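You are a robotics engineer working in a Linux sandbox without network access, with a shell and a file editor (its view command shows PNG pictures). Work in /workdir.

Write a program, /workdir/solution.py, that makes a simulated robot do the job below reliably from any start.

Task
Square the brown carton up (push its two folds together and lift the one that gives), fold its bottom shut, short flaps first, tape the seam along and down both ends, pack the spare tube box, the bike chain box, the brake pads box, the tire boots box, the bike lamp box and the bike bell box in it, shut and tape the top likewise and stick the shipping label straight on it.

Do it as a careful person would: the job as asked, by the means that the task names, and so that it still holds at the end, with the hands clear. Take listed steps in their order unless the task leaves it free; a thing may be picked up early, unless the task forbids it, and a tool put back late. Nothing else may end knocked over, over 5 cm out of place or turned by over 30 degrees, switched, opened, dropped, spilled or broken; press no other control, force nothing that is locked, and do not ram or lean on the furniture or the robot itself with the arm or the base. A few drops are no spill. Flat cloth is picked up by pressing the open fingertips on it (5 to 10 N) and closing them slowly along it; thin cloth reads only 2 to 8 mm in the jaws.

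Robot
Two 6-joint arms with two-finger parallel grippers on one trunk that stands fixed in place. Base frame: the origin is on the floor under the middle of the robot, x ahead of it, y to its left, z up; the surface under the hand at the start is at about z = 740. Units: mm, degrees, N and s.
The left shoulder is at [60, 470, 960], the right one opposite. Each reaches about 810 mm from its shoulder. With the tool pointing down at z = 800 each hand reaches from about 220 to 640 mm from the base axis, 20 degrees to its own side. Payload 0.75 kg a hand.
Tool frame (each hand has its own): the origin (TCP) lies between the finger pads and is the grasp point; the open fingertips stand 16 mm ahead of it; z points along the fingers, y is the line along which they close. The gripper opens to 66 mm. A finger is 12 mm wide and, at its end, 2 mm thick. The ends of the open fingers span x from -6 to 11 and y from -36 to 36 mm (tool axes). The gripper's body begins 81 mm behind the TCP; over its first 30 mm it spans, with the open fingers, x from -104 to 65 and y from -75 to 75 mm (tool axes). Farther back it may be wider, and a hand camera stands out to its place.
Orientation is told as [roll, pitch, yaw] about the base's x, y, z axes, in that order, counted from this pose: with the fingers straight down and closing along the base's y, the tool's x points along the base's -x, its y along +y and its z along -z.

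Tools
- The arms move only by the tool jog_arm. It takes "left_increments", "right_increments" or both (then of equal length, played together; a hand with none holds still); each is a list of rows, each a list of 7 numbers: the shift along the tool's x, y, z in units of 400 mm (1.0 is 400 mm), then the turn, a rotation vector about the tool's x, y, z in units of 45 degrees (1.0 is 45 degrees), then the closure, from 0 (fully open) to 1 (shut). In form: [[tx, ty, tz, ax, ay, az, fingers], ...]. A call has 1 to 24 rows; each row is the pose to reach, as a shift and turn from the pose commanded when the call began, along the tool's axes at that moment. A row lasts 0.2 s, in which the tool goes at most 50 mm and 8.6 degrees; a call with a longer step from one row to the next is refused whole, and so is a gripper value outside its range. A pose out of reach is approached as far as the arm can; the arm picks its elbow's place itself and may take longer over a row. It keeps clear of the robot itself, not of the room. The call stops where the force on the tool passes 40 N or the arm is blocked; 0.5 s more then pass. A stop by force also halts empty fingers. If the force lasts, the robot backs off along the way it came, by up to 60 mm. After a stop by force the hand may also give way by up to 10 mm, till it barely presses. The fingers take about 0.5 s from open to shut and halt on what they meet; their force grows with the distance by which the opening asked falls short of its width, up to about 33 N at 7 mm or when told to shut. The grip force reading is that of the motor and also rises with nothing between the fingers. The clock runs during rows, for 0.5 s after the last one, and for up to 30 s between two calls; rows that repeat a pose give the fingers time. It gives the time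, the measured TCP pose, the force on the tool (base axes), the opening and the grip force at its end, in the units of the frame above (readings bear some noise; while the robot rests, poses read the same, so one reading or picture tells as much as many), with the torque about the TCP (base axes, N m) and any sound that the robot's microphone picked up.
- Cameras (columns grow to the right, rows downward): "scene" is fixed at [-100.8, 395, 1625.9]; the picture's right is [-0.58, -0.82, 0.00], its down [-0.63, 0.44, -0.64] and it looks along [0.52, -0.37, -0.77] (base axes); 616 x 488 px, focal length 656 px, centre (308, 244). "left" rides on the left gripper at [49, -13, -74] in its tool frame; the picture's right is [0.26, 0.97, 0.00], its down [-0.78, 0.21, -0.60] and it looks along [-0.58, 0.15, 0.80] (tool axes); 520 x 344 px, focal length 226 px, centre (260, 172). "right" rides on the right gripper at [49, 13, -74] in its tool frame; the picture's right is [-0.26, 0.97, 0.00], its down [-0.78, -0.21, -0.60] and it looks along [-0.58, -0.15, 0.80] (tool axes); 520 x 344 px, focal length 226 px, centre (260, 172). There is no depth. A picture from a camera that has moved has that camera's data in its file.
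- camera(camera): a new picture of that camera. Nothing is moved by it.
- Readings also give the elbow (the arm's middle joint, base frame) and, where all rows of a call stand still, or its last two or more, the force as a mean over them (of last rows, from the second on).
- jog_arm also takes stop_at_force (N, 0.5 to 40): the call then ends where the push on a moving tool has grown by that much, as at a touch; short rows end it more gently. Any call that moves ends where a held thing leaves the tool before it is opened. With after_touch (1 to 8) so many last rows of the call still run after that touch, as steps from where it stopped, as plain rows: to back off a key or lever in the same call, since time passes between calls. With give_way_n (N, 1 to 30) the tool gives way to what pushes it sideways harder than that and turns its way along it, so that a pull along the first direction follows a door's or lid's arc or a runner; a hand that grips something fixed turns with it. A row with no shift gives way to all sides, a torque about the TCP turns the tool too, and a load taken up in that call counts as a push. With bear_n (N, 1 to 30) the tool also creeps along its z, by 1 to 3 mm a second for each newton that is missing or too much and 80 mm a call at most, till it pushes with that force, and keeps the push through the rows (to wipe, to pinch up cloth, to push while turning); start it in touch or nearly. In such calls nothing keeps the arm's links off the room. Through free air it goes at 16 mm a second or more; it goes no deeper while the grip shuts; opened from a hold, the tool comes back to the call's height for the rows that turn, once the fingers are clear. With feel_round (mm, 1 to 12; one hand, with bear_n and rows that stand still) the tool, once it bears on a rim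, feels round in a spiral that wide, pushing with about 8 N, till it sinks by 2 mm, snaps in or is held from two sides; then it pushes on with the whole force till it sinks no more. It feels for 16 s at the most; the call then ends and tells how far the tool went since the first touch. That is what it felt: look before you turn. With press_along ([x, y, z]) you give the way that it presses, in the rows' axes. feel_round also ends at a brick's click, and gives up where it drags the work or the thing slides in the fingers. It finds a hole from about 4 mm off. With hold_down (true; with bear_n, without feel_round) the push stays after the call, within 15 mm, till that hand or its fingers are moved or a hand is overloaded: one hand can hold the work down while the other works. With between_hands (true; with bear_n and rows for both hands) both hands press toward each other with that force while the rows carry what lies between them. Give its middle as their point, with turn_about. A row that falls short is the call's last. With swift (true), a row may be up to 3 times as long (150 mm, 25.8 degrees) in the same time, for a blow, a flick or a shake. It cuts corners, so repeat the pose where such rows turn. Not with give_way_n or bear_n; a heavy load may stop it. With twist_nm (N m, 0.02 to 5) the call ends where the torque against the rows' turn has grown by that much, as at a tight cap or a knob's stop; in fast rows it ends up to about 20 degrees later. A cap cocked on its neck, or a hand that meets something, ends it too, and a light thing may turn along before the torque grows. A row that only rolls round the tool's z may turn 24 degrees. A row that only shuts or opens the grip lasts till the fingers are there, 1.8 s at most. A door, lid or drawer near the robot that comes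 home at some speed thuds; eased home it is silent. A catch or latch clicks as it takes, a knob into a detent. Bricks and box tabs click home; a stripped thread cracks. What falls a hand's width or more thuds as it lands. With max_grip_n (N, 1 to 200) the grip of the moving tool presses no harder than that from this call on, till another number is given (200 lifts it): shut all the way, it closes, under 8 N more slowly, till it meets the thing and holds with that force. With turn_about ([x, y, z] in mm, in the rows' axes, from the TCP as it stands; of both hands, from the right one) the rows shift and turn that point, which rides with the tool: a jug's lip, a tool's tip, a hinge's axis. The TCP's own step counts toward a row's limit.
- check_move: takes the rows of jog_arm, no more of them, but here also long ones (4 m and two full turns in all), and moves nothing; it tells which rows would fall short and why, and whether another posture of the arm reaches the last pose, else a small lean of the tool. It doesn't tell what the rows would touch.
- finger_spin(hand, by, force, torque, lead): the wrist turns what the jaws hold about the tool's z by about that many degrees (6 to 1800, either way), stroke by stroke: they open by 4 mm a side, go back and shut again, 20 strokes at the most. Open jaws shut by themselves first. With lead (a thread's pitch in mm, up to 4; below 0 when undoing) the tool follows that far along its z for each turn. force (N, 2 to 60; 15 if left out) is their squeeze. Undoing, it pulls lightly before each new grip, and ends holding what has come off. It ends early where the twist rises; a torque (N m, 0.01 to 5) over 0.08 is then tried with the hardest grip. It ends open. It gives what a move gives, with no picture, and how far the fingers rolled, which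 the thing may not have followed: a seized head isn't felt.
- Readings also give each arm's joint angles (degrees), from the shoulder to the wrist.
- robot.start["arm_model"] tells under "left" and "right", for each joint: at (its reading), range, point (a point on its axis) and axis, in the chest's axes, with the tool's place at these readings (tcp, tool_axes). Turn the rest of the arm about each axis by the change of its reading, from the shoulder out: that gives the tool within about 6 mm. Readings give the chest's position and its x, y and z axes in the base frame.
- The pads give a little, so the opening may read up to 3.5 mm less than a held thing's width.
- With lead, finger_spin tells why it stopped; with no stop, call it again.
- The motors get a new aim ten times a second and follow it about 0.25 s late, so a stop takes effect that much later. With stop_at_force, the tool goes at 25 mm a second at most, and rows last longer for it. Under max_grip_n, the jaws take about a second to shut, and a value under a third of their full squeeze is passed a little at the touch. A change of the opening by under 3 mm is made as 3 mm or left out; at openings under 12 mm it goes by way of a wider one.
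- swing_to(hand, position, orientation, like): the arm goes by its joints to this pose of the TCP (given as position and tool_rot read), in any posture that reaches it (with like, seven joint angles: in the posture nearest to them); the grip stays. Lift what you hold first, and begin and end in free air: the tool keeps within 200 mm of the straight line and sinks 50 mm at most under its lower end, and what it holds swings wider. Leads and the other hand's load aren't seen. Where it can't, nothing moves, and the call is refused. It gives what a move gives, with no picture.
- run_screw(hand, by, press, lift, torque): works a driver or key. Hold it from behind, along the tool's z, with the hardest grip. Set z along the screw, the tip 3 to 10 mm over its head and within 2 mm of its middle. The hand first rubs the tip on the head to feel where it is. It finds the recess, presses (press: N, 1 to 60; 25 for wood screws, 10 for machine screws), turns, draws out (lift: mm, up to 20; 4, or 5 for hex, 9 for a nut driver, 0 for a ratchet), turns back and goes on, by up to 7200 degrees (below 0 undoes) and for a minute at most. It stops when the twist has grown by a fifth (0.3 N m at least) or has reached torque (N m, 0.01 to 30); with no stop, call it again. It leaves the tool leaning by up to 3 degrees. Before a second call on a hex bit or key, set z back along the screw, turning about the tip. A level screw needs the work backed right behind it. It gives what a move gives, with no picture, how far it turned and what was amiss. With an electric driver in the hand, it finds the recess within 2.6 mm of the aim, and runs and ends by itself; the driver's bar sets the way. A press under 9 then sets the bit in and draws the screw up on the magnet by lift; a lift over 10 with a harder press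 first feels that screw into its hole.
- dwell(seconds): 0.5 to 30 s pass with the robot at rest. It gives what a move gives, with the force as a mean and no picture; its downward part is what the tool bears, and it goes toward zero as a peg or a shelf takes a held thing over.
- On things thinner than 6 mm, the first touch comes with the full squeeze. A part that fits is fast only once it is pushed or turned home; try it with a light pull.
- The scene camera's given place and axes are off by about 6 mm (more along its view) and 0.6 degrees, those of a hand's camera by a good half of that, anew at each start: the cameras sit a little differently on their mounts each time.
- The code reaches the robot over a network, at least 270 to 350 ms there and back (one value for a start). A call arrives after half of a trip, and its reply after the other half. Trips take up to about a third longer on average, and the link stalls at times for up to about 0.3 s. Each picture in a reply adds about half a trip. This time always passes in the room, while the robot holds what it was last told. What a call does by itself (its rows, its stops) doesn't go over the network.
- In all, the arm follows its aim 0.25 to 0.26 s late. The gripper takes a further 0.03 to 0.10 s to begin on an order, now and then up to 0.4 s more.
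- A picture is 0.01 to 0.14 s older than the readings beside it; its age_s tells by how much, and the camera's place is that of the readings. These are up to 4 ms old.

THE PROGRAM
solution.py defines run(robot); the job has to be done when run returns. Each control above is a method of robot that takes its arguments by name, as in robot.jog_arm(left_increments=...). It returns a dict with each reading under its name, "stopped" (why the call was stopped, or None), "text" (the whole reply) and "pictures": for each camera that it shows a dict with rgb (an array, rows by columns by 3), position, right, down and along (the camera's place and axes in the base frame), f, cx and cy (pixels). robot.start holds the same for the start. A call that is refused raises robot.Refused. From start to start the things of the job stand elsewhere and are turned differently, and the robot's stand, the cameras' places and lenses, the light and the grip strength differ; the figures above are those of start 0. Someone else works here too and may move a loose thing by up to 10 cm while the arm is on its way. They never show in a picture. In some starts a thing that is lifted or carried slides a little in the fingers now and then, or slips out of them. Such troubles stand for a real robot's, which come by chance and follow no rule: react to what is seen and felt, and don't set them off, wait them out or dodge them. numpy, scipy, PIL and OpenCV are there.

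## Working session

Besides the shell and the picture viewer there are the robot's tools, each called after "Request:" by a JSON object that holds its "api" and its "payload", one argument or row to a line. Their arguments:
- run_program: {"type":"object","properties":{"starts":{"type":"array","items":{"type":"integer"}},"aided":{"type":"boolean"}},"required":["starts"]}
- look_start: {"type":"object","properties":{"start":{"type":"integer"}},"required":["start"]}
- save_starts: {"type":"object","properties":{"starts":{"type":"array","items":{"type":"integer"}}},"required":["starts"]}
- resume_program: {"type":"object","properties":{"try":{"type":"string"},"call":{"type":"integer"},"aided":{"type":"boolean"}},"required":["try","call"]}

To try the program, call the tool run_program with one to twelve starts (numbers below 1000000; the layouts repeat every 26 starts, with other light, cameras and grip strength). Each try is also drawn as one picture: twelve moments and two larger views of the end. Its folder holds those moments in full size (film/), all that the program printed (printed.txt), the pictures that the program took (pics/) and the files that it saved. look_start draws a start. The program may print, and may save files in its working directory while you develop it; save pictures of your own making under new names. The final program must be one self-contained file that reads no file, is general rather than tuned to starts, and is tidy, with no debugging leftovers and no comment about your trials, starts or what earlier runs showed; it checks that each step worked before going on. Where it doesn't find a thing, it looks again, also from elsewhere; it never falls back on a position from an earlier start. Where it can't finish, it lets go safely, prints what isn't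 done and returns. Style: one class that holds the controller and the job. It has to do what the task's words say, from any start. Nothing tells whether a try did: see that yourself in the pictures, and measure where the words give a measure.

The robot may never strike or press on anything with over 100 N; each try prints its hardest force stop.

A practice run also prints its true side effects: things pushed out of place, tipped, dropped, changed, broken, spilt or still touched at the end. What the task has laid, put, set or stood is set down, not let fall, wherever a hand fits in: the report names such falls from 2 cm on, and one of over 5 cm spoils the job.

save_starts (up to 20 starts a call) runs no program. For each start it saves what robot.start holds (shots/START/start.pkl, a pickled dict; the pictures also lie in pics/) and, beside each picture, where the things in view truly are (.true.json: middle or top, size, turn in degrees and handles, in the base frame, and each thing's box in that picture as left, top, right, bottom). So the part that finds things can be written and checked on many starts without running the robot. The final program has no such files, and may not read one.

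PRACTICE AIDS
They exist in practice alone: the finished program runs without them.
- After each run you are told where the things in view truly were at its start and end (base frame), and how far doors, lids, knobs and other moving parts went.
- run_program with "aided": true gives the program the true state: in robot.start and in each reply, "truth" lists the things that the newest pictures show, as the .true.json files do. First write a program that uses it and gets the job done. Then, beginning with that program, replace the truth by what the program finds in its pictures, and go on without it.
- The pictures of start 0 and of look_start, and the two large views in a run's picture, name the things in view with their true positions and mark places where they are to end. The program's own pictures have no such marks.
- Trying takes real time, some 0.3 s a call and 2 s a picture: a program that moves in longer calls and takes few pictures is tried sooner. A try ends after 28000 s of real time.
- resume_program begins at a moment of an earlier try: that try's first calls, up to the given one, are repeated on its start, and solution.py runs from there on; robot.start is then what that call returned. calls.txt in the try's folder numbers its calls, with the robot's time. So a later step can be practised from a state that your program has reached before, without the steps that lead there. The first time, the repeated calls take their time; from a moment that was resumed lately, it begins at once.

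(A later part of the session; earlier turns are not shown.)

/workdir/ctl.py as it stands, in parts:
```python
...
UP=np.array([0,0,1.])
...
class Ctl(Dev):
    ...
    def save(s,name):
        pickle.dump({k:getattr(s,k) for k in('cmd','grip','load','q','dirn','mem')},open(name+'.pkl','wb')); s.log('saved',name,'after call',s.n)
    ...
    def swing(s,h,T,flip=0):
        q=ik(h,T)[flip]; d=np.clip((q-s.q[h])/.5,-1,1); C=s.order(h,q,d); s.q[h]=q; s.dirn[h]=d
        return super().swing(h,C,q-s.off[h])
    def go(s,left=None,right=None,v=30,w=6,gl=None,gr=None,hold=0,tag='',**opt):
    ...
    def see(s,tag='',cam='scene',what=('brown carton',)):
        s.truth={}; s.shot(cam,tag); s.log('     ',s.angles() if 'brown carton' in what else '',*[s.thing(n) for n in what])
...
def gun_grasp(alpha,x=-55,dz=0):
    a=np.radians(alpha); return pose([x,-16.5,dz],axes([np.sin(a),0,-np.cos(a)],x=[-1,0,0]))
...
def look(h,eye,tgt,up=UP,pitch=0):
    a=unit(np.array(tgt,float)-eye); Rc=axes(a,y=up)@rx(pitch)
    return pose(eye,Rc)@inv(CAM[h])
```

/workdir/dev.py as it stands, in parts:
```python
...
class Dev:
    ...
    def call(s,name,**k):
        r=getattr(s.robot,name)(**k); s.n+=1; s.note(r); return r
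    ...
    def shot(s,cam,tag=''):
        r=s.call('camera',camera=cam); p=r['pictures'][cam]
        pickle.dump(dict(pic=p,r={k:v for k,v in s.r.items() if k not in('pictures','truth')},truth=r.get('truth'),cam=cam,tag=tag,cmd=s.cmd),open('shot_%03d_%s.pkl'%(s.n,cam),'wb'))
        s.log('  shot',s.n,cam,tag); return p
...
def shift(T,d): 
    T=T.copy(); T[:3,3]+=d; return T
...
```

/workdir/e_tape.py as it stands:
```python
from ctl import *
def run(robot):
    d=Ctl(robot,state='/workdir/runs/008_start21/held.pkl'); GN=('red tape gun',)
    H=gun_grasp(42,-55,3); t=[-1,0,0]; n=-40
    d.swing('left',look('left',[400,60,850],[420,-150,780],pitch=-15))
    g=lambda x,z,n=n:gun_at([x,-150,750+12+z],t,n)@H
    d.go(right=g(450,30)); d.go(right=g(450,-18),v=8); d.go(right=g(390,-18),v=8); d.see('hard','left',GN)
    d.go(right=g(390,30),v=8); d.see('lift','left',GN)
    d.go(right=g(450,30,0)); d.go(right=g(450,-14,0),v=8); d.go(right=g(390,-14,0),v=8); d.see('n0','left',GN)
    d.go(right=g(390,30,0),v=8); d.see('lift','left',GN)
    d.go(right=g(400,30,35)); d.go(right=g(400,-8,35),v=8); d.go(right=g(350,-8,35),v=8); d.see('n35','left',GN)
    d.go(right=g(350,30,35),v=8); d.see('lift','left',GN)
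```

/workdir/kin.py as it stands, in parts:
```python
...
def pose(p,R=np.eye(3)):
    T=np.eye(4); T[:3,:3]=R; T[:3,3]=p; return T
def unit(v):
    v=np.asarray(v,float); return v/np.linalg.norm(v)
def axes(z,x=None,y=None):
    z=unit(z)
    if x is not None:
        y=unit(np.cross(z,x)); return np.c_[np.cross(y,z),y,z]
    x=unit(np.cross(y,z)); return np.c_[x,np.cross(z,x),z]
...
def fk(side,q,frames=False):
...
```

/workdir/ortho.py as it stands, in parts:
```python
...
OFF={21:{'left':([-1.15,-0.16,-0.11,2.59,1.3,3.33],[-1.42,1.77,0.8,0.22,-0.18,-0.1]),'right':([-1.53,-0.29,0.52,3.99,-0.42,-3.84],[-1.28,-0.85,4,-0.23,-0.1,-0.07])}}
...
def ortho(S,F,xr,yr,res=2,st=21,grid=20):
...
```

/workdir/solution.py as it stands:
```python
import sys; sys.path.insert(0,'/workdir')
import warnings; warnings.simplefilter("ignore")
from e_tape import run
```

Request:
{"api": "resume_program", "payload": {
  "try": "runs/008_start21",
  "call": 18,
  "aided": true
}}

```text
start 21: the program ran to its end; ended at 60 s after 19 calls; force stops 0; side effects: bs gun is still touched; picture: runs/010_start21/film.png
truly, at the start (base frame, mm): brown carton middle [405.0, 35.0, 742.0], turned -90.0 degrees; spare tube box middle [535.0, 345.0, 760.0], turned -4.0 degrees; brown carton inside top [360.0, 35.0, 823.0], turned -90.0 degrees; bike chain box middle [525.0, 240.0, 752.0], turned 3.0 degrees; brake pads box middle [410.0, 350.0, 751.0], turned 5.0 degrees; tire boots box middle [405.0, 245.0, 751.0], turned -6.0 degrees; bike lamp box middle [305.0, 345.0, 757.0], turned -86.0 degrees; bike bell box middle [305.0, 240.0, 759.0], turned -95.0 degrees; shipping label middle [490.0, -500.0, 815.0], turned -90.0 degrees; brown carton back bottom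 flap middle [314.0, -125.0, 751.0], turned to 0.0 degrees (shut 90.0, open 0.0); brown carton back wall middle [405.0, -125.0, 751.0], turned to 178.0 degrees (shut 90.0, open 0.0); brown carton front bottom flap middle [314.0, 35.0, 742.0], turned to 0.0 degrees (shut 90.0, open 0.0); brown carton left bottom flap middle [318.0, 70.0, 748.0], turned to 0.0 degrees (shut 90.0, open 0.0); brown carton back top flap middle [496.0, -125.0, 751.0], turned to 0.0 degrees (shut 90.0, open 0.0); brown carton left wall middle [405.0, 70.0, 748.0], turned to 2.0 degrees (shut 90.0, open 0.0); brown carton front top flap middle [496.0, 35.0, 742.0], turned to 0.0 degrees (shut 90.0, open 0.0)
truly, at the end (base frame, mm): spare tube box middle [535.0, 345.0, 760.0], turned -4.0 degrees; bike chain box middle [525.0, 240.0, 752.0], turned 3.0 degrees; brake pads box middle [410.0, 350.0, 751.0], turned 5.0 degrees; tire boots box middle [405.0, 245.0, 751.0], turned -6.0 degrees; bike lamp box middle [305.0, 345.0, 757.0], turned -86.0 degrees; shipping label middle [490.0, -500.0, 815.0], turned -90.0 degrees; red tape gun middle [469.0, -153.0, 873.0], turned -179.0 degrees; brown carton back wall middle [405.0, -125.0, 751.0], turned to 178.0 degrees (shut 90.0, open 0.0); brown carton left wall middle [405.0, 70.0, 748.0], turned to 2.0 degrees (shut 90.0, open 0.0); brown carton front top flap middle [496.0, 35.0, 742.0], turned to 0.0 degrees (shut 90.0, open 0.0); brown carton front bottom flap middle [314.0, 35.0, 742.0], turned to -0.0 degrees (shut 90.0, open 0.0); brown carton back top flap middle [496.0, -125.0, 751.0], turned to 0.4 degrees (shut 90.0, open 0.0); brown carton left top flap middle [492.0, 70.0, 748.0], turned to 0.0 degrees (shut 90.0, open 0.0);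 brown carton back bottom flap middle [314.0, -125.0, 751.0], turned to 0.4 degrees (shut 90.0, open 0.0); brown carton left bottom flap middle [318.0, 70.0, 748.0], turned to 0.0 degrees (shut 90.0, open 0.0); leaflet middle [764.0, -60.0, 873.0], turned -90.0 degrees
truly, parts that move: brown carton back bottom flap turns from 90 (shut) to 0 (open) degrees: 0 at the start, 0 to 0.4 on the way, 0.4 at the end; brown carton back wall turns from 90 (shut) to 0 (open) degrees: 178 at the start, 178 to 178 on the way, 178 at the end; brown carton front bottom flap turns from 90 (shut) to 0 (open) degrees: 0 at the start, 0 to 0 on the way, -0 at the end; brown carton left bottom flap turns from 90 (shut) to 0 (open) degrees: 0 at the start, 0 to 0 on the way, 0 at the end; brown carton back top flap turns from 90 (shut) to 0 (open) degrees: 0 at the start, 0 to 0.4 on the way, 0.4 at the end; brown carton left wall turns from 90 (shut) to 0 (open) degrees: 2 at the start, 2 to 2 on the way, 2 at the end; brown carton front top flap turns from 90 (shut) to 0 (open) degrees: 0 at the start, 0 to 0 on the way, 0 at the end; brown carton left top flap turns from 90 (shut) to 0 (open) degrees: 0 at the start, 0 to 0 on the way, 0 at the end
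```

```bash
cd /workdir; ./last.sh 3 1.0
```

```text
runs/010_start21
#1 t31.7 swing  
     l p[408 -30 842] e[-0.7 -0.8  1.3] r[-0.3 -0.1 -0.2] F[-5  7  5] T[ 0  2 -3] g66.1/0 q[  47   41   86   70   29 -115]
#2    r p[ 349 -153 962] e[-0.4 -0.4 -2.2] r[ 0.2 0.6 -0.5] F[1 1 1] T[1 2 2] g21.7/33 q[ 41 -4 135 112 20 8]
#3    r p[ 352 -148 926] e[2.3 4.8 9.2] r[ 0.2 -3.1 1.8] F[1 0 9] T[-1 -7 -1] g21.7/33 q[ 41 4 137 133 27 -18]
#4    r p[ 294 -151 925] e[4.2 2. 8.3] r[-0. -2.9 1.3] F[7 5 0] T[ 2 -7 1] g22.0/33 q[ 51 -3 146 154 25 -32]
       ([345.0, -149.0, 898.0], 1.0, 90, [746.0, 1051.0], [[266.0, -151.0, 952.0]])
#6    r p[ 289 -155 961] e[-1. -2. -3.1] r[ 0. 0.7 -0.3] F[ 3 0 -11] T[2 3 1] g21.7/33 q[ 51 -11 143 135 14 -9]
       ([337.0, -155.0, 930.0], 0.0, 90, [772.0, 1088.0], [[263.0, -155.0, 990.0]])
#8    r p[ 485 -155 986] e[ 1.2 -1.6 -2.6] r[-0.2 0.7 -0.5] F[-11 -4 -6] T[ 0 0 -1] g21.7/33 q[23 23 84 47 63 95]
#9    r p[ 490 -154 959] e[ 6.3 -0.9 14.2] r[ 1.4 0.1 -2.2] F[ 4 0 12] T[-1 6 2] g21.7/32 q[23 25 88 52 58 90]
#10    r p[ 429 -152 959] e[ 5.4 0.6 14.1] r[ 1.7 -0.3 -2. ] F[9 3 6] T[1 4 2] g21.7/33 q[ 26 16 103 56 53 85]
       ([445.0, -151.0, 904.0], 127.0, 91, [749.0, 1058.0], [[429.0, -152.0, 997.0]])
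#12    r p[ 423 -154 983] e[-0.9 -1.2 -5.2] r[-0.3 0.7 -0.1] F[ 1 2 -11] T[ 1 -1 -2] g21.7/33 q[ 26 14 100 50 57 92]
       ([439.0, -155.0, 928.0], -150.0, 89, [772.0, 1084.0], [[424.0, -153.0, 1022.0]])
#14    r p[ 540 -154 933] e[-1. -1.4 -0.6] r[-0.2 -0. 0.1] F[-19 -6 -4] T[-1 -3 -1] g21.7/34 q[ 18 57 39 52 96 126]
#15    r p[ 541 -154 901] e[ 0.6 -0.7 5.6] r[ 0.1 0.6 -0.7] F[3 0 4] T[-1 5 2] g21.7/33 q[ 18 59 42 52 93 123]
#16    r p[ 491 -153 897] e[0.9 0.4 1.1] r[-0.2 1.5 -1.3] F[17 5 -4] T[-1 5 2] g21.7/33 q[ 20 47 66 53 85 115]
       ([471.0, -153.0, 843.0], 180.0, 89, [683.0, 1002.0], [[515.0, -152.0, 927.0]])
#18    r p[ 489 -153 927] e[-1.4 -0.3 -6.8] r[0.1 0.5 0.3] F[ 2 1 -10] T[ 1 -3 -2] g21.7/33 q[ 20 44 65 52 88 116]
       ([469.0, -153.0, 873.0], -179.0, 90, [712.0, 1033.0], [[511.0, -152.0, 958.0]])
```

View /workdir/v/a.png

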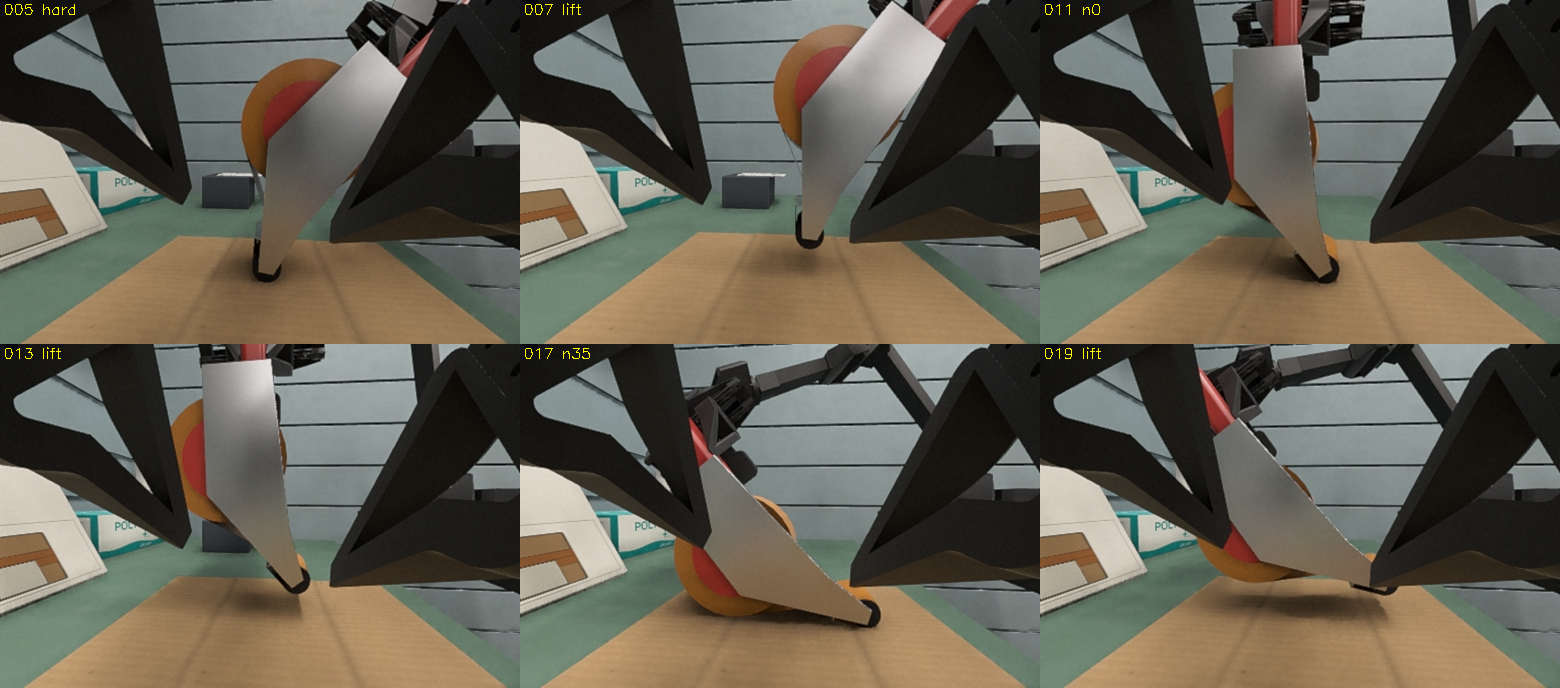

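```bash
cd /workdir
cat > e_shape.py <<'E'
from ctl import *
def run(robot):
    d=Ctl(robot)
    P=np.array([400,-120,900.])
    d.swing('right',pose(P,DOWN)); d.swing('left',look('left',[400,130,900],[400,-120,990],pitch=-8)); d.shot('left','xz open')
    d.go(right=pose(P,rz(90)@DOWN)); d.shot('left','yz open')
    d.go(gr=1,hold=3); d.shot('left','yz shut')
    d.go(right=pose(P,rz(-90)@DOWN)); d.shot('left','yz shut')
    d.go(right=pose(P,DOWN)); d.go(left=look('left',[400,20,900],[400,-120,920],pitch=-8)); d.shot('left','xz shut')
    d.go(right=pose(P,rz(90)@DOWN)); d.shot('left','yz shut')
E
sed -i 's/e_tape/e_shape/' solution.py; python3 -c "
from ctl import *
for a in (0,90,-90): print(ik('right',pose([400,-120,900],rz(a)@DOWN))[0])
T=look('left',[400,130,900],[400,-120,990],pitch=-8); print(T[:3,3],T[:3,2],ik('left',T)[0]); T=look('left',[400,20,900],[400,-120,920],pitch=-8); print(T[:3,3],ik('left',T)[0])"
```

```text
[45.8 30.  77.4  0.  72.5 45.8]
[ 45.8  30.   77.4   0.   72.5 -44.2]
[ 45.8  30.   77.4   0.   72.5 135.8]
[400.1  49.  938.6] [ 0.  -1.  -0.2] [  33.4   30.2  106.9  109.6   61.  -154.5]
[400.1 -67.1 921.4] [  45.9   39.2   83.7   96.2   40.8 -131.9]
```

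Request:
{"api": "run_program", "payload": {
  "starts": [21],
  "aided": true
}}

```text
start 21: the program ran to its end; ended at 31 s after 15 calls; force stops 0; side effects: none; picture: runs/011_start21/film.png
truly, at the start (base frame, mm): brown carton middle [405.0, 35.0, 742.0], turned -90.0 degrees; spare tube box middle [535.0, 345.0, 760.0], turned -4.0 degrees; brown carton inside top [360.0, 35.0, 823.0], turned -90.0 degrees; bike chain box middle [525.0, 240.0, 752.0], turned 3.0 degrees; brake pads box middle [410.0, 350.0, 751.0], turned 5.0 degrees; tire boots box middle [405.0, 245.0, 751.0], turned -6.0 degrees; bike lamp box middle [305.0, 345.0, 757.0], turned -86.0 degrees; bike bell box middle [305.0, 240.0, 759.0], turned -95.0 degrees; shipping label middle [490.0, -500.0, 815.0], turned -90.0 degrees; brown carton back bottom flap middle [314.0, -125.0, 751.0], turned to 0.0 degrees (shut 90.0, open 0.0); brown carton back wall middle [405.0, -125.0, 751.0], turned to 178.0 degrees (shut 90.0, open 0.0); brown carton front bottom flap middle [314.0, 35.0, 742.0], turned to 0.0 degrees (shut 90.0, open 0.0); brown carton left bottom flap middle [318.0, 70.0, 748.0], turned to 0.0 degrees (shut 90.0, open 0.0); brown carton back top flap middle [496.0, -125.0, 751.0], turned to 0.0 degrees (shut 90.0, open 0.0); brown carton left wall middle [405.0, 70.0, 748.0], turned to 2.0 degrees (shut 90.0, open 0.0); brown carton front top flap middle [496.0, 35.0, 742.0], turned to 0.0 degrees (shut 90.0, open 0.0)
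truly, at the end (base frame, mm): spare tube box middle [535.0, 345.0, 760.0], turned -4.0 degrees; brown carton inside top [360.0, 35.0, 823.0], turned -90.0 degrees; bike chain box middle [525.0, 240.0, 752.0], turned 3.0 degrees; brake pads box middle [410.0, 350.0, 751.0], turned 5.0 degrees; tire boots box middle [405.0, 245.0, 751.0], turned -6.0 degrees; bike lamp box middle [305.0, 345.0, 757.0], turned -86.0 degrees; shipping label middle [490.0, -500.0, 815.0], turned -90.0 degrees; brown carton back wall middle [405.0, -125.0, 751.0], turned to 178.0 degrees (shut 90.0, open 0.0); brown carton back bottom flap middle [314.0, -125.0, 751.0], turned to 0.0 degrees (shut 90.0, open 0.0); brown carton back top flap middle [496.0, -125.0, 751.0], turned to 0.0 degrees (shut 90.0, open 0.0); brown carton left wall middle [405.0, 70.0, 748.0], turned to 2.0 degrees (shut 90.0, open 0.0); brown carton front bottom flap middle [314.0, 35.0, 742.0], turned to 0.0 degrees (shut 90.0, open 0.0); brown carton front top flap middle [496.0, 35.0, 742.0], turned to 0.0 degrees (shut 90.0, open 0.0); brown carton left bottom flap middle [318.0, 70.0, 748.0], turned to 0.0 degrees (shut 90.0, open 0.0); brown carton left top flap middle [492.0, 70.0, 748.0], turned to 0.0 degrees (shut 90.0, open 0.0); red tape gun middle [439.0, -351.0, 769.0], turned 10.0 degrees
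truly, parts that move: brown carton back bottom flap turns from 90 (shut) to 0 (open) degrees: 0 at the start, 0 to 0 on the way, 0 at the end; brown carton back wall turns from 90 (shut) to 0 (open) degrees: 178 at the start, 178 to 178 on the way, 178 at the end; brown carton front bottom flap turns from 90 (shut) to 0 (open) degrees: 0 at the start, 0 to 0 on the way, 0 at the end; brown carton left bottom flap turns from 90 (shut) to 0 (open) degrees: 0 at the start, 0 to 0 on the way, 0 at the end; brown carton back top flap turns from 90 (shut) to 0 (open) degrees: 0 at the start, 0 to 0 on the way, 0 at the end; brown carton left wall turns from 90 (shut) to 0 (open) degrees: 2 at the start, 2 to 2 on the way, 2 at the end; brown carton front top flap turns from 90 (shut) to 0 (open) degrees: 0 at the start, 0 to 0 on the way, 0 at the end; brown carton left top flap turns from 90 (shut) to 0 (open) degrees: 0 at the start, 0 to 0 on the way, 0 at the end
```

```bash
cd /workdir; python3 - <<'E'
from ortho import *
import glob
R=sorted(glob.glob('runs/*_*'))[-1]; a=[]
for f in sorted(glob.glob(R+'/shot*.pkl')):
    S=pickle.load(open(f,'rb')); T=fk('right',np.delete(S['r']['right_joint angles'],2)+OFF[21]['right'][0])
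    M=np.array([[1,0,0],[0,0,1],[0,-1,0.]]) if S['tag'][0]=='x' else np.array([[0,0,-1],[1,0,0],[0,-1,0.]])
    im=ortho(S,T@pose([0,0,0],M),(-115,115),(-30,230),2.4) if len(a)<4 else ortho(S,T@pose([0,0,0],M),(-69,69),(-30,126),4,grid=10)
    a.append(cv2.resize(im,(552,624)))
cv2.imwrite('v/a.png',np.vstack([np.hstack(a[:3]),np.hstack(a[3:])]))
E
```

```text
(no output)
```

View /workdir/v/a.png

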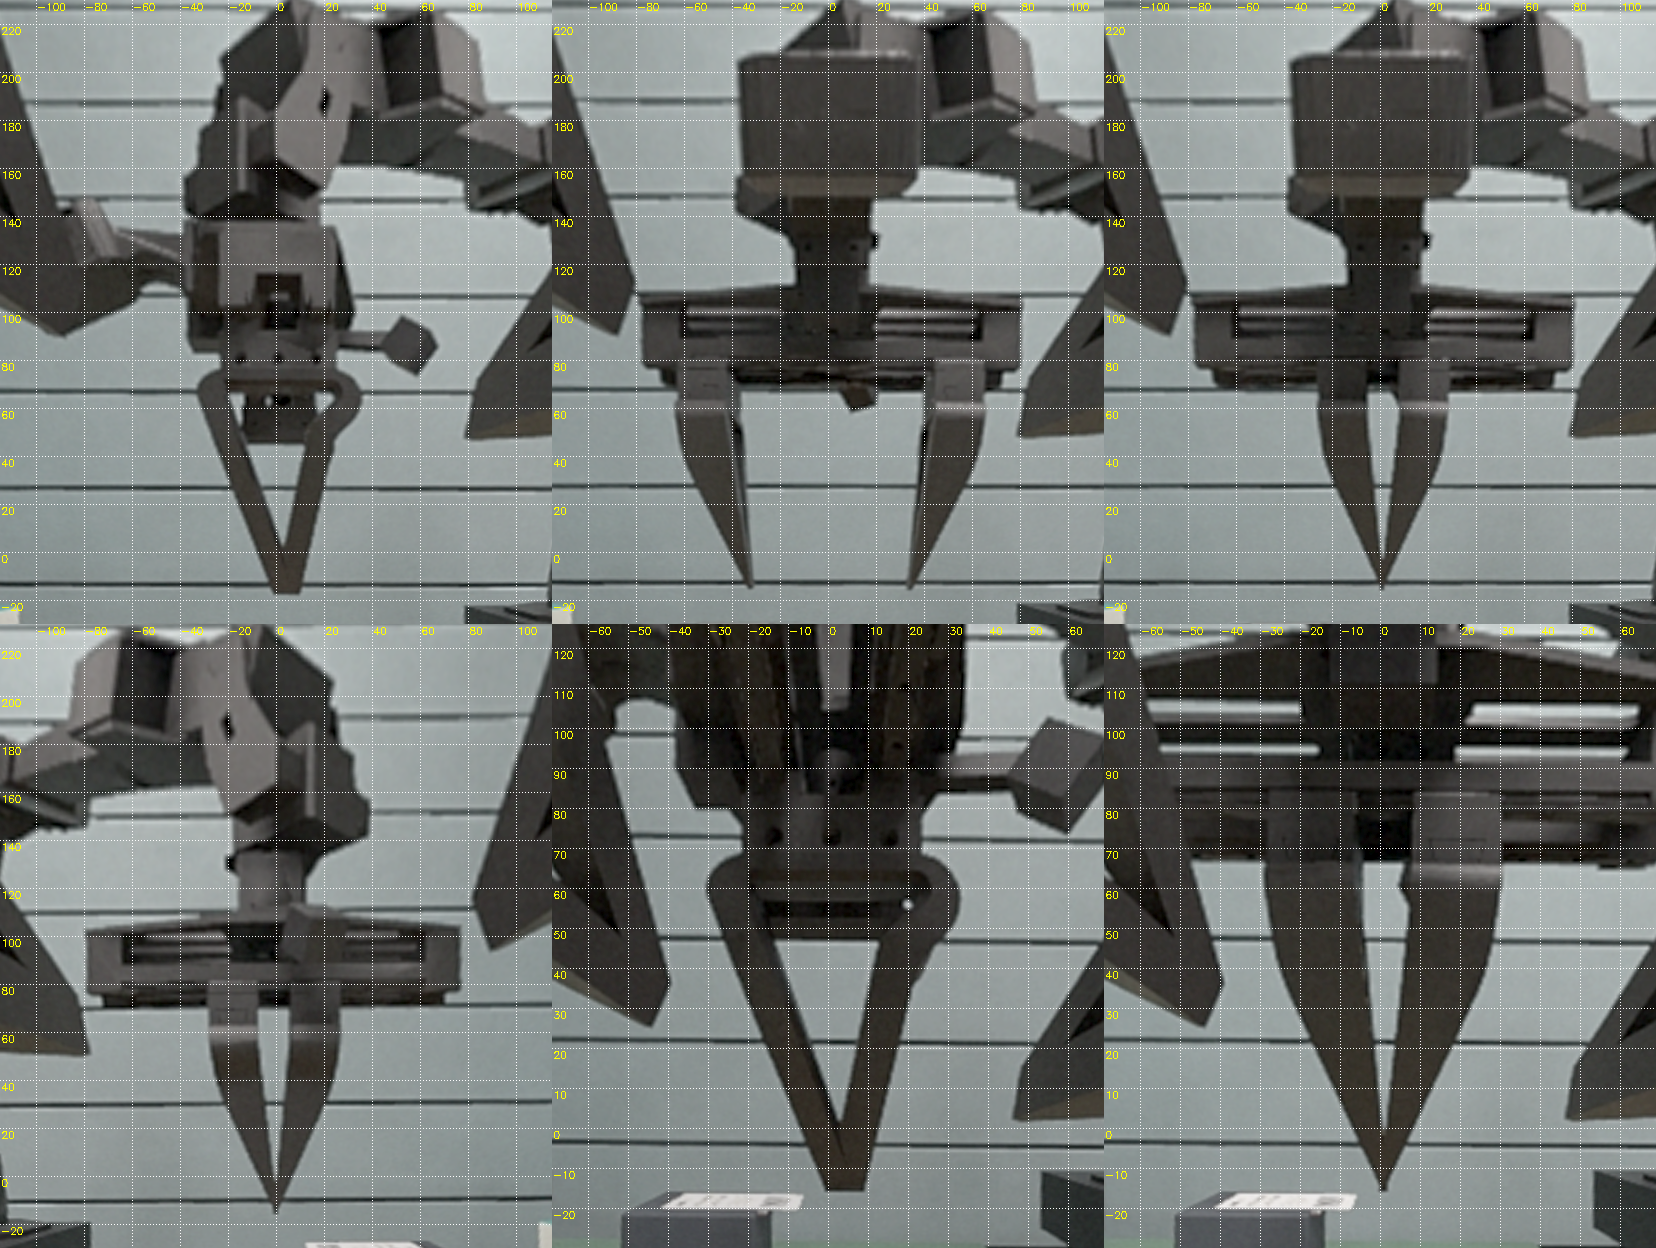

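```bash
cd /workdir
cat >> ctl.py <<'E'
TIP=np.array([4,0,16.])
def tip_at(p,R,tip=TIP): return pose(np.array(p,float)-R@tip,R)
def chisel(toward,tilt,flip=1):
    "fingers tilt degrees off vertical toward the horizontal direction, closing in that plane"
    toward=unit(toward); a=np.radians(tilt); z=toward*np.sin(a)-UP*np.cos(a)
    return axes(z,x=flip*np.cross(UP,toward))
def fork(toward,tilt,flip=1):
    "likewise, closing level; flip=1: real camera on the underside"
    toward=unit(toward); a=np.radians(tilt); z=toward*np.sin(a)-UP*np.cos(a)
    return axes(z,x=flip*(-toward*np.cos(a)-UP*np.sin(a)))
E
cat > e_sq.py <<'E'
from ctl import *
def run(robot):
    d=Ctl(robot); u=np.array([0,1,0.]); c=np.array([405,35,740.])
    def L(th,s,dz=0,off=0):
        tilt=np.interp(th,[0,25,90],[10,10,48])
        return tip_at(c+u*(117+off-s)+UP*(np.interp(th,[0,50,90],[0,0,12])+dz),chisel(-u,tilt,-1))
    def R(th,s,press,dz=0):
        a=np.radians(th); r=np.interp(th,[2,52],[157,140]); k=np.interp(th,[2,52],[8,2])
        p=c+u*(-115-s+press)+UP*(2+dz)+r*(-u*np.cos(a)+UP*np.sin(a))+k*(-u*np.sin(a)-UP*np.cos(a))
        return tip_at(p,chisel(u,np.interp(th,[2,30,90],[15,20,60]),1))
    d.swing('left',L(0,0,120,10)); d.swing('right',R(2,0,-12,120))
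    d.go(left=L(0,0,20,8),right=R(2,0,-10,20),gl=1,gr=1); d.go(left=L(0,0,-1,8),right=R(2,0,-10,-1),v=6); d.see('down')
    d.go(left=L(0,0,-1,-2),right=R(2,0,4,-1),v=4); d.see('push')
    for th,s in ((8,0),(15,0),(30,0),(45,10),(60,35),(75,60),(90,80),(100,80)):
        d.go(left=L(th,s,-1,-2),right=R(th,s,4),v=8,w=3); d.see(str(th))
    d.save('sq')
    d.go(right=shift(R(100,80,4),[0,-70,30]),v=10); d.see('rel')
    d.go(left=shift(L(100,80),[0,40,60]),v=10); d.call('dwell',seconds=5); d.see('rel')
E
sed -i 's/e_shape/e_sq/' solution.py; python3 -c "
from ctl import *
for t in (10,48): print(ik('left',tip_at([405,150-(t>20)*80,745],chisel([0,-1,0],t,-1)))[0], chisel([0,-1,0],t,-1)[:,0])
for t,p in ((15,[405,-240,742]),(60,[405,-160,880])): print(ik('right',tip_at(p,chisel([0,1,0],t,1)))[0])"
```

```text
[39.  37.4 95.6 11.8 41.3 30.5] [-1. -0.  0.]
[ 34.5  43.9 101.   86.2  37.9 -39.5] [-1. -0.  0.]
[ 26.5  30.9 111.1  24.7  33.7   6.4]
[ 19.4  23.  115.7  82.   55.5 -40.9]
```

Request:
{"api": "run_program", "payload": {
  "starts": [21],
  "aided": true
}}

```text
start 21: the program ran to its end; ended at 40 s after 28 calls; force stops 1, the hardest at 47 N; side effects: bs carton right is still touched; picture: runs/012_start21/film.png
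truly, at the start (base frame, mm): brown carton middle [405.0, 35.0, 742.0], turned -90.0 degrees; spare tube box middle [535.0, 345.0, 760.0], turned -4.0 degrees; brown carton inside top [360.0, 35.0, 823.0], turned -90.0 degrees; bike chain box middle [525.0, 240.0, 752.0], turned 3.0 degrees; brake pads box middle [410.0, 350.0, 751.0], turned 5.0 degrees; tire boots box middle [405.0, 245.0, 751.0], turned -6.0 degrees; bike lamp box middle [305.0, 345.0, 757.0], turned -86.0 degrees; bike bell box middle [305.0, 240.0, 759.0], turned -95.0 degrees; shipping label middle [490.0, -500.0, 815.0], turned -90.0 degrees; brown carton back bottom flap middle [314.0, -125.0, 751.0], turned to 0.0 degrees (shut 90.0, open 0.0); brown carton back wall middle [405.0, -125.0, 751.0], turned to 178.0 degrees (shut 90.0, open 0.0); brown carton front bottom flap middle [314.0, 35.0, 742.0], turned to 0.0 degrees (shut 90.0, open 0.0); brown carton left bottom flap middle [318.0, 70.0, 748.0], turned to 0.0 degrees (shut 90.0, open 0.0); brown carton back top flap middle [496.0, -125.0, 751.0], turned to 0.0 degrees (shut 90.0, open 0.0); brown carton left wall middle [405.0, 70.0, 748.0], turned to 2.0 degrees (shut 90.0, open 0.0); brown carton front top flap middle [496.0, 35.0, 742.0], turned to 0.0 degrees (shut 90.0, open 0.0)
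truly, at the end (base frame, mm): brown carton middle [403.0, -32.0, 809.0], turned -90.0 degrees; spare tube box middle [535.0, 345.0, 760.0], turned -4.0 degrees; brown carton inside top [358.0, 16.0, 875.0], turned -90.0 degrees; bike chain box middle [525.0, 240.0, 752.0], turned 3.0 degrees; brake pads box middle [410.0, 350.0, 751.0], turned 5.0 degrees; tire boots box middle [406.0, 247.0, 751.0], turned -4.0 degrees; bike lamp box middle [305.0, 345.0, 757.0], turned -86.0 degrees; bike bell box middle [305.0, 240.0, 759.0], turned -95.0 degrees; shipping label middle [490.0, -500.0, 815.0], turned -90.0 degrees; brown carton right wall middle [404.0, -188.0, 926.0], turned to 2.0 degrees (shut 90.0, open 0.0); brown carton back wall middle [404.0, -155.0, 911.0], turned to 178.0 degrees (shut 90.0, open 0.0); brown carton back top flap middle [495.0, -155.0, 911.0], turned to -0.0 degrees (shut 90.0, open 0.0); brown carton back bottom flap middle [312.0, -156.0, 911.0], turned to 0.0 degrees (shut 90.0, open 0.0); brown carton left wall middle [403.0, 1.0, 794.0], turned to 2.0 degrees (shut 90.0, open 0.0); brown carton left top flap middle [490.0, 1.0, 794.0], turned to 0.0 degrees (shut 90.0, open 0.0); brown carton left bottom flap middle [315.0, 0.0, 794.0], turned to 0.1 degrees (shut 90.0, open 0.0)
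truly, parts that move: brown carton back bottom flap turns from 90 (shut) to 0 (open) degrees: 0 at the start, 0 to 0 on the way, 0 at the end; brown carton back wall turns from 90 (shut) to 0 (open) degrees: 178 at the start, 177.9 to 178 on the way, 178 at the end; brown carton front bottom flap turns from 90 (shut) to 0 (open) degrees: 0 at the start, 0 to 0 on the way, -0 at the end; brown carton left bottom flap turns from 90 (shut) to 0 (open) degrees: 0 at the start, 0 to 0.1 on the way, 0.1 at the end; brown carton back top flap turns from 90 (shut) to 0 (open) degrees: 0 at the start, 0 to 0 on the way, -0 at the end; brown carton left wall turns from 90 (shut) to 0 (open) degrees: 2 at the start, 2 to 2.1 on the way, 2 at the end; brown carton front top flap turns from 90 (shut) to 0 (open) degrees: 0 at the start, 0 to 0 on the way, -0 at the end; brown carton left top flap turns from 90 (shut) to 0 (open) degrees: 0 at the start, 0 to 0 on the way, 0 at the end
```

```bash
cd /workdir; ./last.sh 4 0.85 130,60,580,400
```

```text
runs/012_start21
#1 t1.6 swing  
     l p[409 164 876] e[-0.3 -0.5  0.5] r[0.2 0.2 0.1] F[ 2 -2  3] T[2 2 0] g66.1/0 q[39 24 94  7 56 30]
#2 t3.6 swing  
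     r p[ 410 -254  875] e[ 1.2 -0.2 -0. ] r[-0.1 -0.2  0.2] F[10  6 -2] T[-1  1  0] g66.1/0 q[ 27  16 108  13  52  19]
#3    l p[407 163 776] e[-2. 0.6 0.4] r[ 0.1 0.2 -0.1] F[1 0 3] T[ 2 2 -1] g0.0/25 q[39 35 98 9 41 26] | r p[ 411 -251 774] e[ 1.6 0.2 -0.5] r[-0. -0.3 -0.1] F[2 1 4] T[-1 2 1] g0.0/26 q[ 27 28 111 19 36 11]
#4    l p[407 164 756] e[-1.9 0.8 1.3] r[0.2 0.2 0. ] F[-3 3 8] T[2 2 0] g0.0/25 q[39 37 98 10 39 26] | r p[ 410 -252 755] e[ 0.7 -0.9 1.1] r[-0.2 -0.4 -0.2] F[1 0 7] T[-1 3 1] g0.0/26 q[ 27 31 112 21 33 9]
      ktf=0 kw=178 ftf=0 lbf=0 ltf=0 lw=2 ([405.0, 35.0, 742.0], -90.0, 0, [740.0, 743.0], None)
#6    l p[411 158 756] e[2. 5.3 1.3] r[0.3 0.3 0.6] F[-9 11 12] T[ 1 -1 0] g0.0/24 q[40 38 96 9 40 27] | r p[ 413 -247 755] e[ 4.4 -9.7 1.3] r[-0.4 0.1 -1.1] F[-8 -8 8] T[0 0 0] g0.0/26 q[ 28 32 110 20 34 12]
      ktf=0 kw=178 ftf=0 lbf=0 ltf=0 lw=2 ([405.0, 35.0, 742.0], -90.0, 0, [740.0, 743.0], None)
#8    l p[412 158 757] e[2.6 4.8 1.8] r[0.3 0.2 0.5] F[-8 10 10] T[-2 -1 0] g0.0/25 q[40 38 96 9 40 27] | r p[ 413 -243 769] e[ 3.5 -8. -3. ] r[-0.5 0.2 -0.4] F[ 4 -3 -6] T[ 0 -4 1] g0.0/26 q[ 28 30 110 21 36 11]
      ktf=0 kw=178 ftf=0 lbf=0 ltf=0 lw=2 ([405.0, 37.0, 746.0], -90.0, 2, [740.0, 752.0], None)
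#10    l p[412 158 756] e[2.7 5. 1.7] r[0.3 0.1 0.2] F[-9 9 8] T[-1 -1 0] g0.0/24 q[40 38 96 9 40 27] | r p[ 413 -241 787] e[ 4.5 -11.4 -3.7] r[-0.8 0.1 -0.7] F[-1 -7 -7] T[ 0 -3 1] g0.0/26 q[ 28 28 110 21 38 12]
      ktf=0 kw=178 ftf=0 lbf=0 ltf=0 lw=2 ([406.0, 38.0, 751.0], -90.0, 5, [740.0, 762.0], None)
#12    l p[412 161 756] e[3.3 7.5 1.2] r[0.6 0.2 0.3] F[5 1 2] T[ 2 3 -2] g0.0/24 q[38 38 98 13 38 22] | r p[ 419 -234 823] e[ 10.2 -22.6 -4.2] r[-1.1 0.1 -1.5] F[ -1 -12 -4] T[-1 -4 1] g0.0/26 q[ 27 24 108 22 43 13]
      ktf=0 kw=178 ftf=0 lbf=0 ltf=0 lw=2 ([408.0, 41.0, 762.0], -89.0, 10, [740.0, 784.0], None)
#14    l p[413 163 755] e[ 3.6 16.8 1.5] r[1. 0.8 0.7] F[-6 13 14] T[ 3 2 -2] g0.0/24 q[ 35 37 102 29 33 6] | r p[ 428 -228 854] e[ 19.3 -31.5 -1. ] r[-1.3 -1.2 -2.9] F[ 9 -11 0] T[-2 -3 1] g0.0/26 q[ 24 20 110 35 43 1]
      ktf=0 kw=178 ftf=0 lbf=0 ltf=0 lw=2 ([411.0, 44.0, 771.0], -88.0, 15, [740.0, 803.0], None)
#16  STOP stopped in row 4 (left hand): the force on the tool passed its limit at 47 N (the readings {'stopped in row 4 (left hand)': 'the force on the tool passed its limit at 47 N (the readings are from after the stop); the commanded pose is now the measured
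      ktf=0 kw=178 ftf=0 lbf=0 ltf=0 lw=2 ([415.0, 42.0, 774.0], -89.0, 16, [740.0, 807.0], None)
#18  STOP stopped in row 8 (right hand): the arm was blocked (hand on something outside); the comman {'stopped in row 8 (right hand)': 'the arm was blocked (hand on something outside); the commanded pose is now the measured one'} l p[441 151 755] e[31.8 50.8 -
      ktf=0 kw=177 fbf=0 ftf=0 lbf=0 ltf=0 lw=2 ([437.0, 30.0, 784.0], -89.0, 22, [740.0, 829.0], None)
#20    l p[429 103 759] e[19.7 20.7 -2.2] r[ 1.2 -1.5 2. ] F[-1 14 -2] T[ 3 -1 -2] g0.0/0 q[ 33 43 102 82 36 -43] | r p[ 425 -188 900] e[ 16.1 -15.7 9.8] r[ 0.5 -1.6 -2. ] F[ 0 -12 9] T[ 1 -1 1] g0.0/26 q[ 18 22 114 78 56 -37]
      kbf=0 ktf=0 kw=178 ftf=0 lbf=0 ltf=0 lw=2 ([420.0, -9.0, 809.0], -91.0, 33, [746.0, 872.0], None)
#22    l p[433 109 756] e[24.4 27.5 -5.4] r[ 1.3 -1.2 2.7] F[-2 17 -3] T[ 4 2 -2] g0.0/0 q[ 32 43 102 82 36 -43] | r p[ 439 -179 901] e[ 30.5 -31.3 12.9] r[ 0.8 -1.8 -4.6] F[ -7 -21 11] T[5 2 6] g0.0/26 q[ 20 23 112 80 54 -36]
      kbf=0 ktf=0 kw=178 ftf=0 lbf=0 ltf=0 lw=2 ([426.0, -1.0, 807.0], -90.0, 33, [741.0, 873.0], None)
saved sq after call 23
#24    r p[ 411 -217 924] e[2.4 0.9 6.1] r[ 0.5 -0.9 0.4] F[ 8 3 -5] T[ 0 -1 -2] g0.0/26 q[ 14 17 116 71 62 -34]
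      kbf=0 ktf=0 kw=178 ftf=0 lbf=0 ltf=0 lw=2 ([403.0, -32.0, 809.0], -90.0, 36, [740.0, 878.0], None)
#26    l p[411 121 830] e[ 2.1 -3.2 6.8] r[-0.9 -1. -0.3] F[ 7 -5 -6] T[ 1 -2 3] g0.0/0 q[ 31 31 108 75 40 -36]
      kbf=0 ktf=0 kw=178 ftf=0 lbf=0 ltf=0 lw=2 ([403.0, -32.0, 809.0], -90.0, 36, [740.0, 878.0], None)
```

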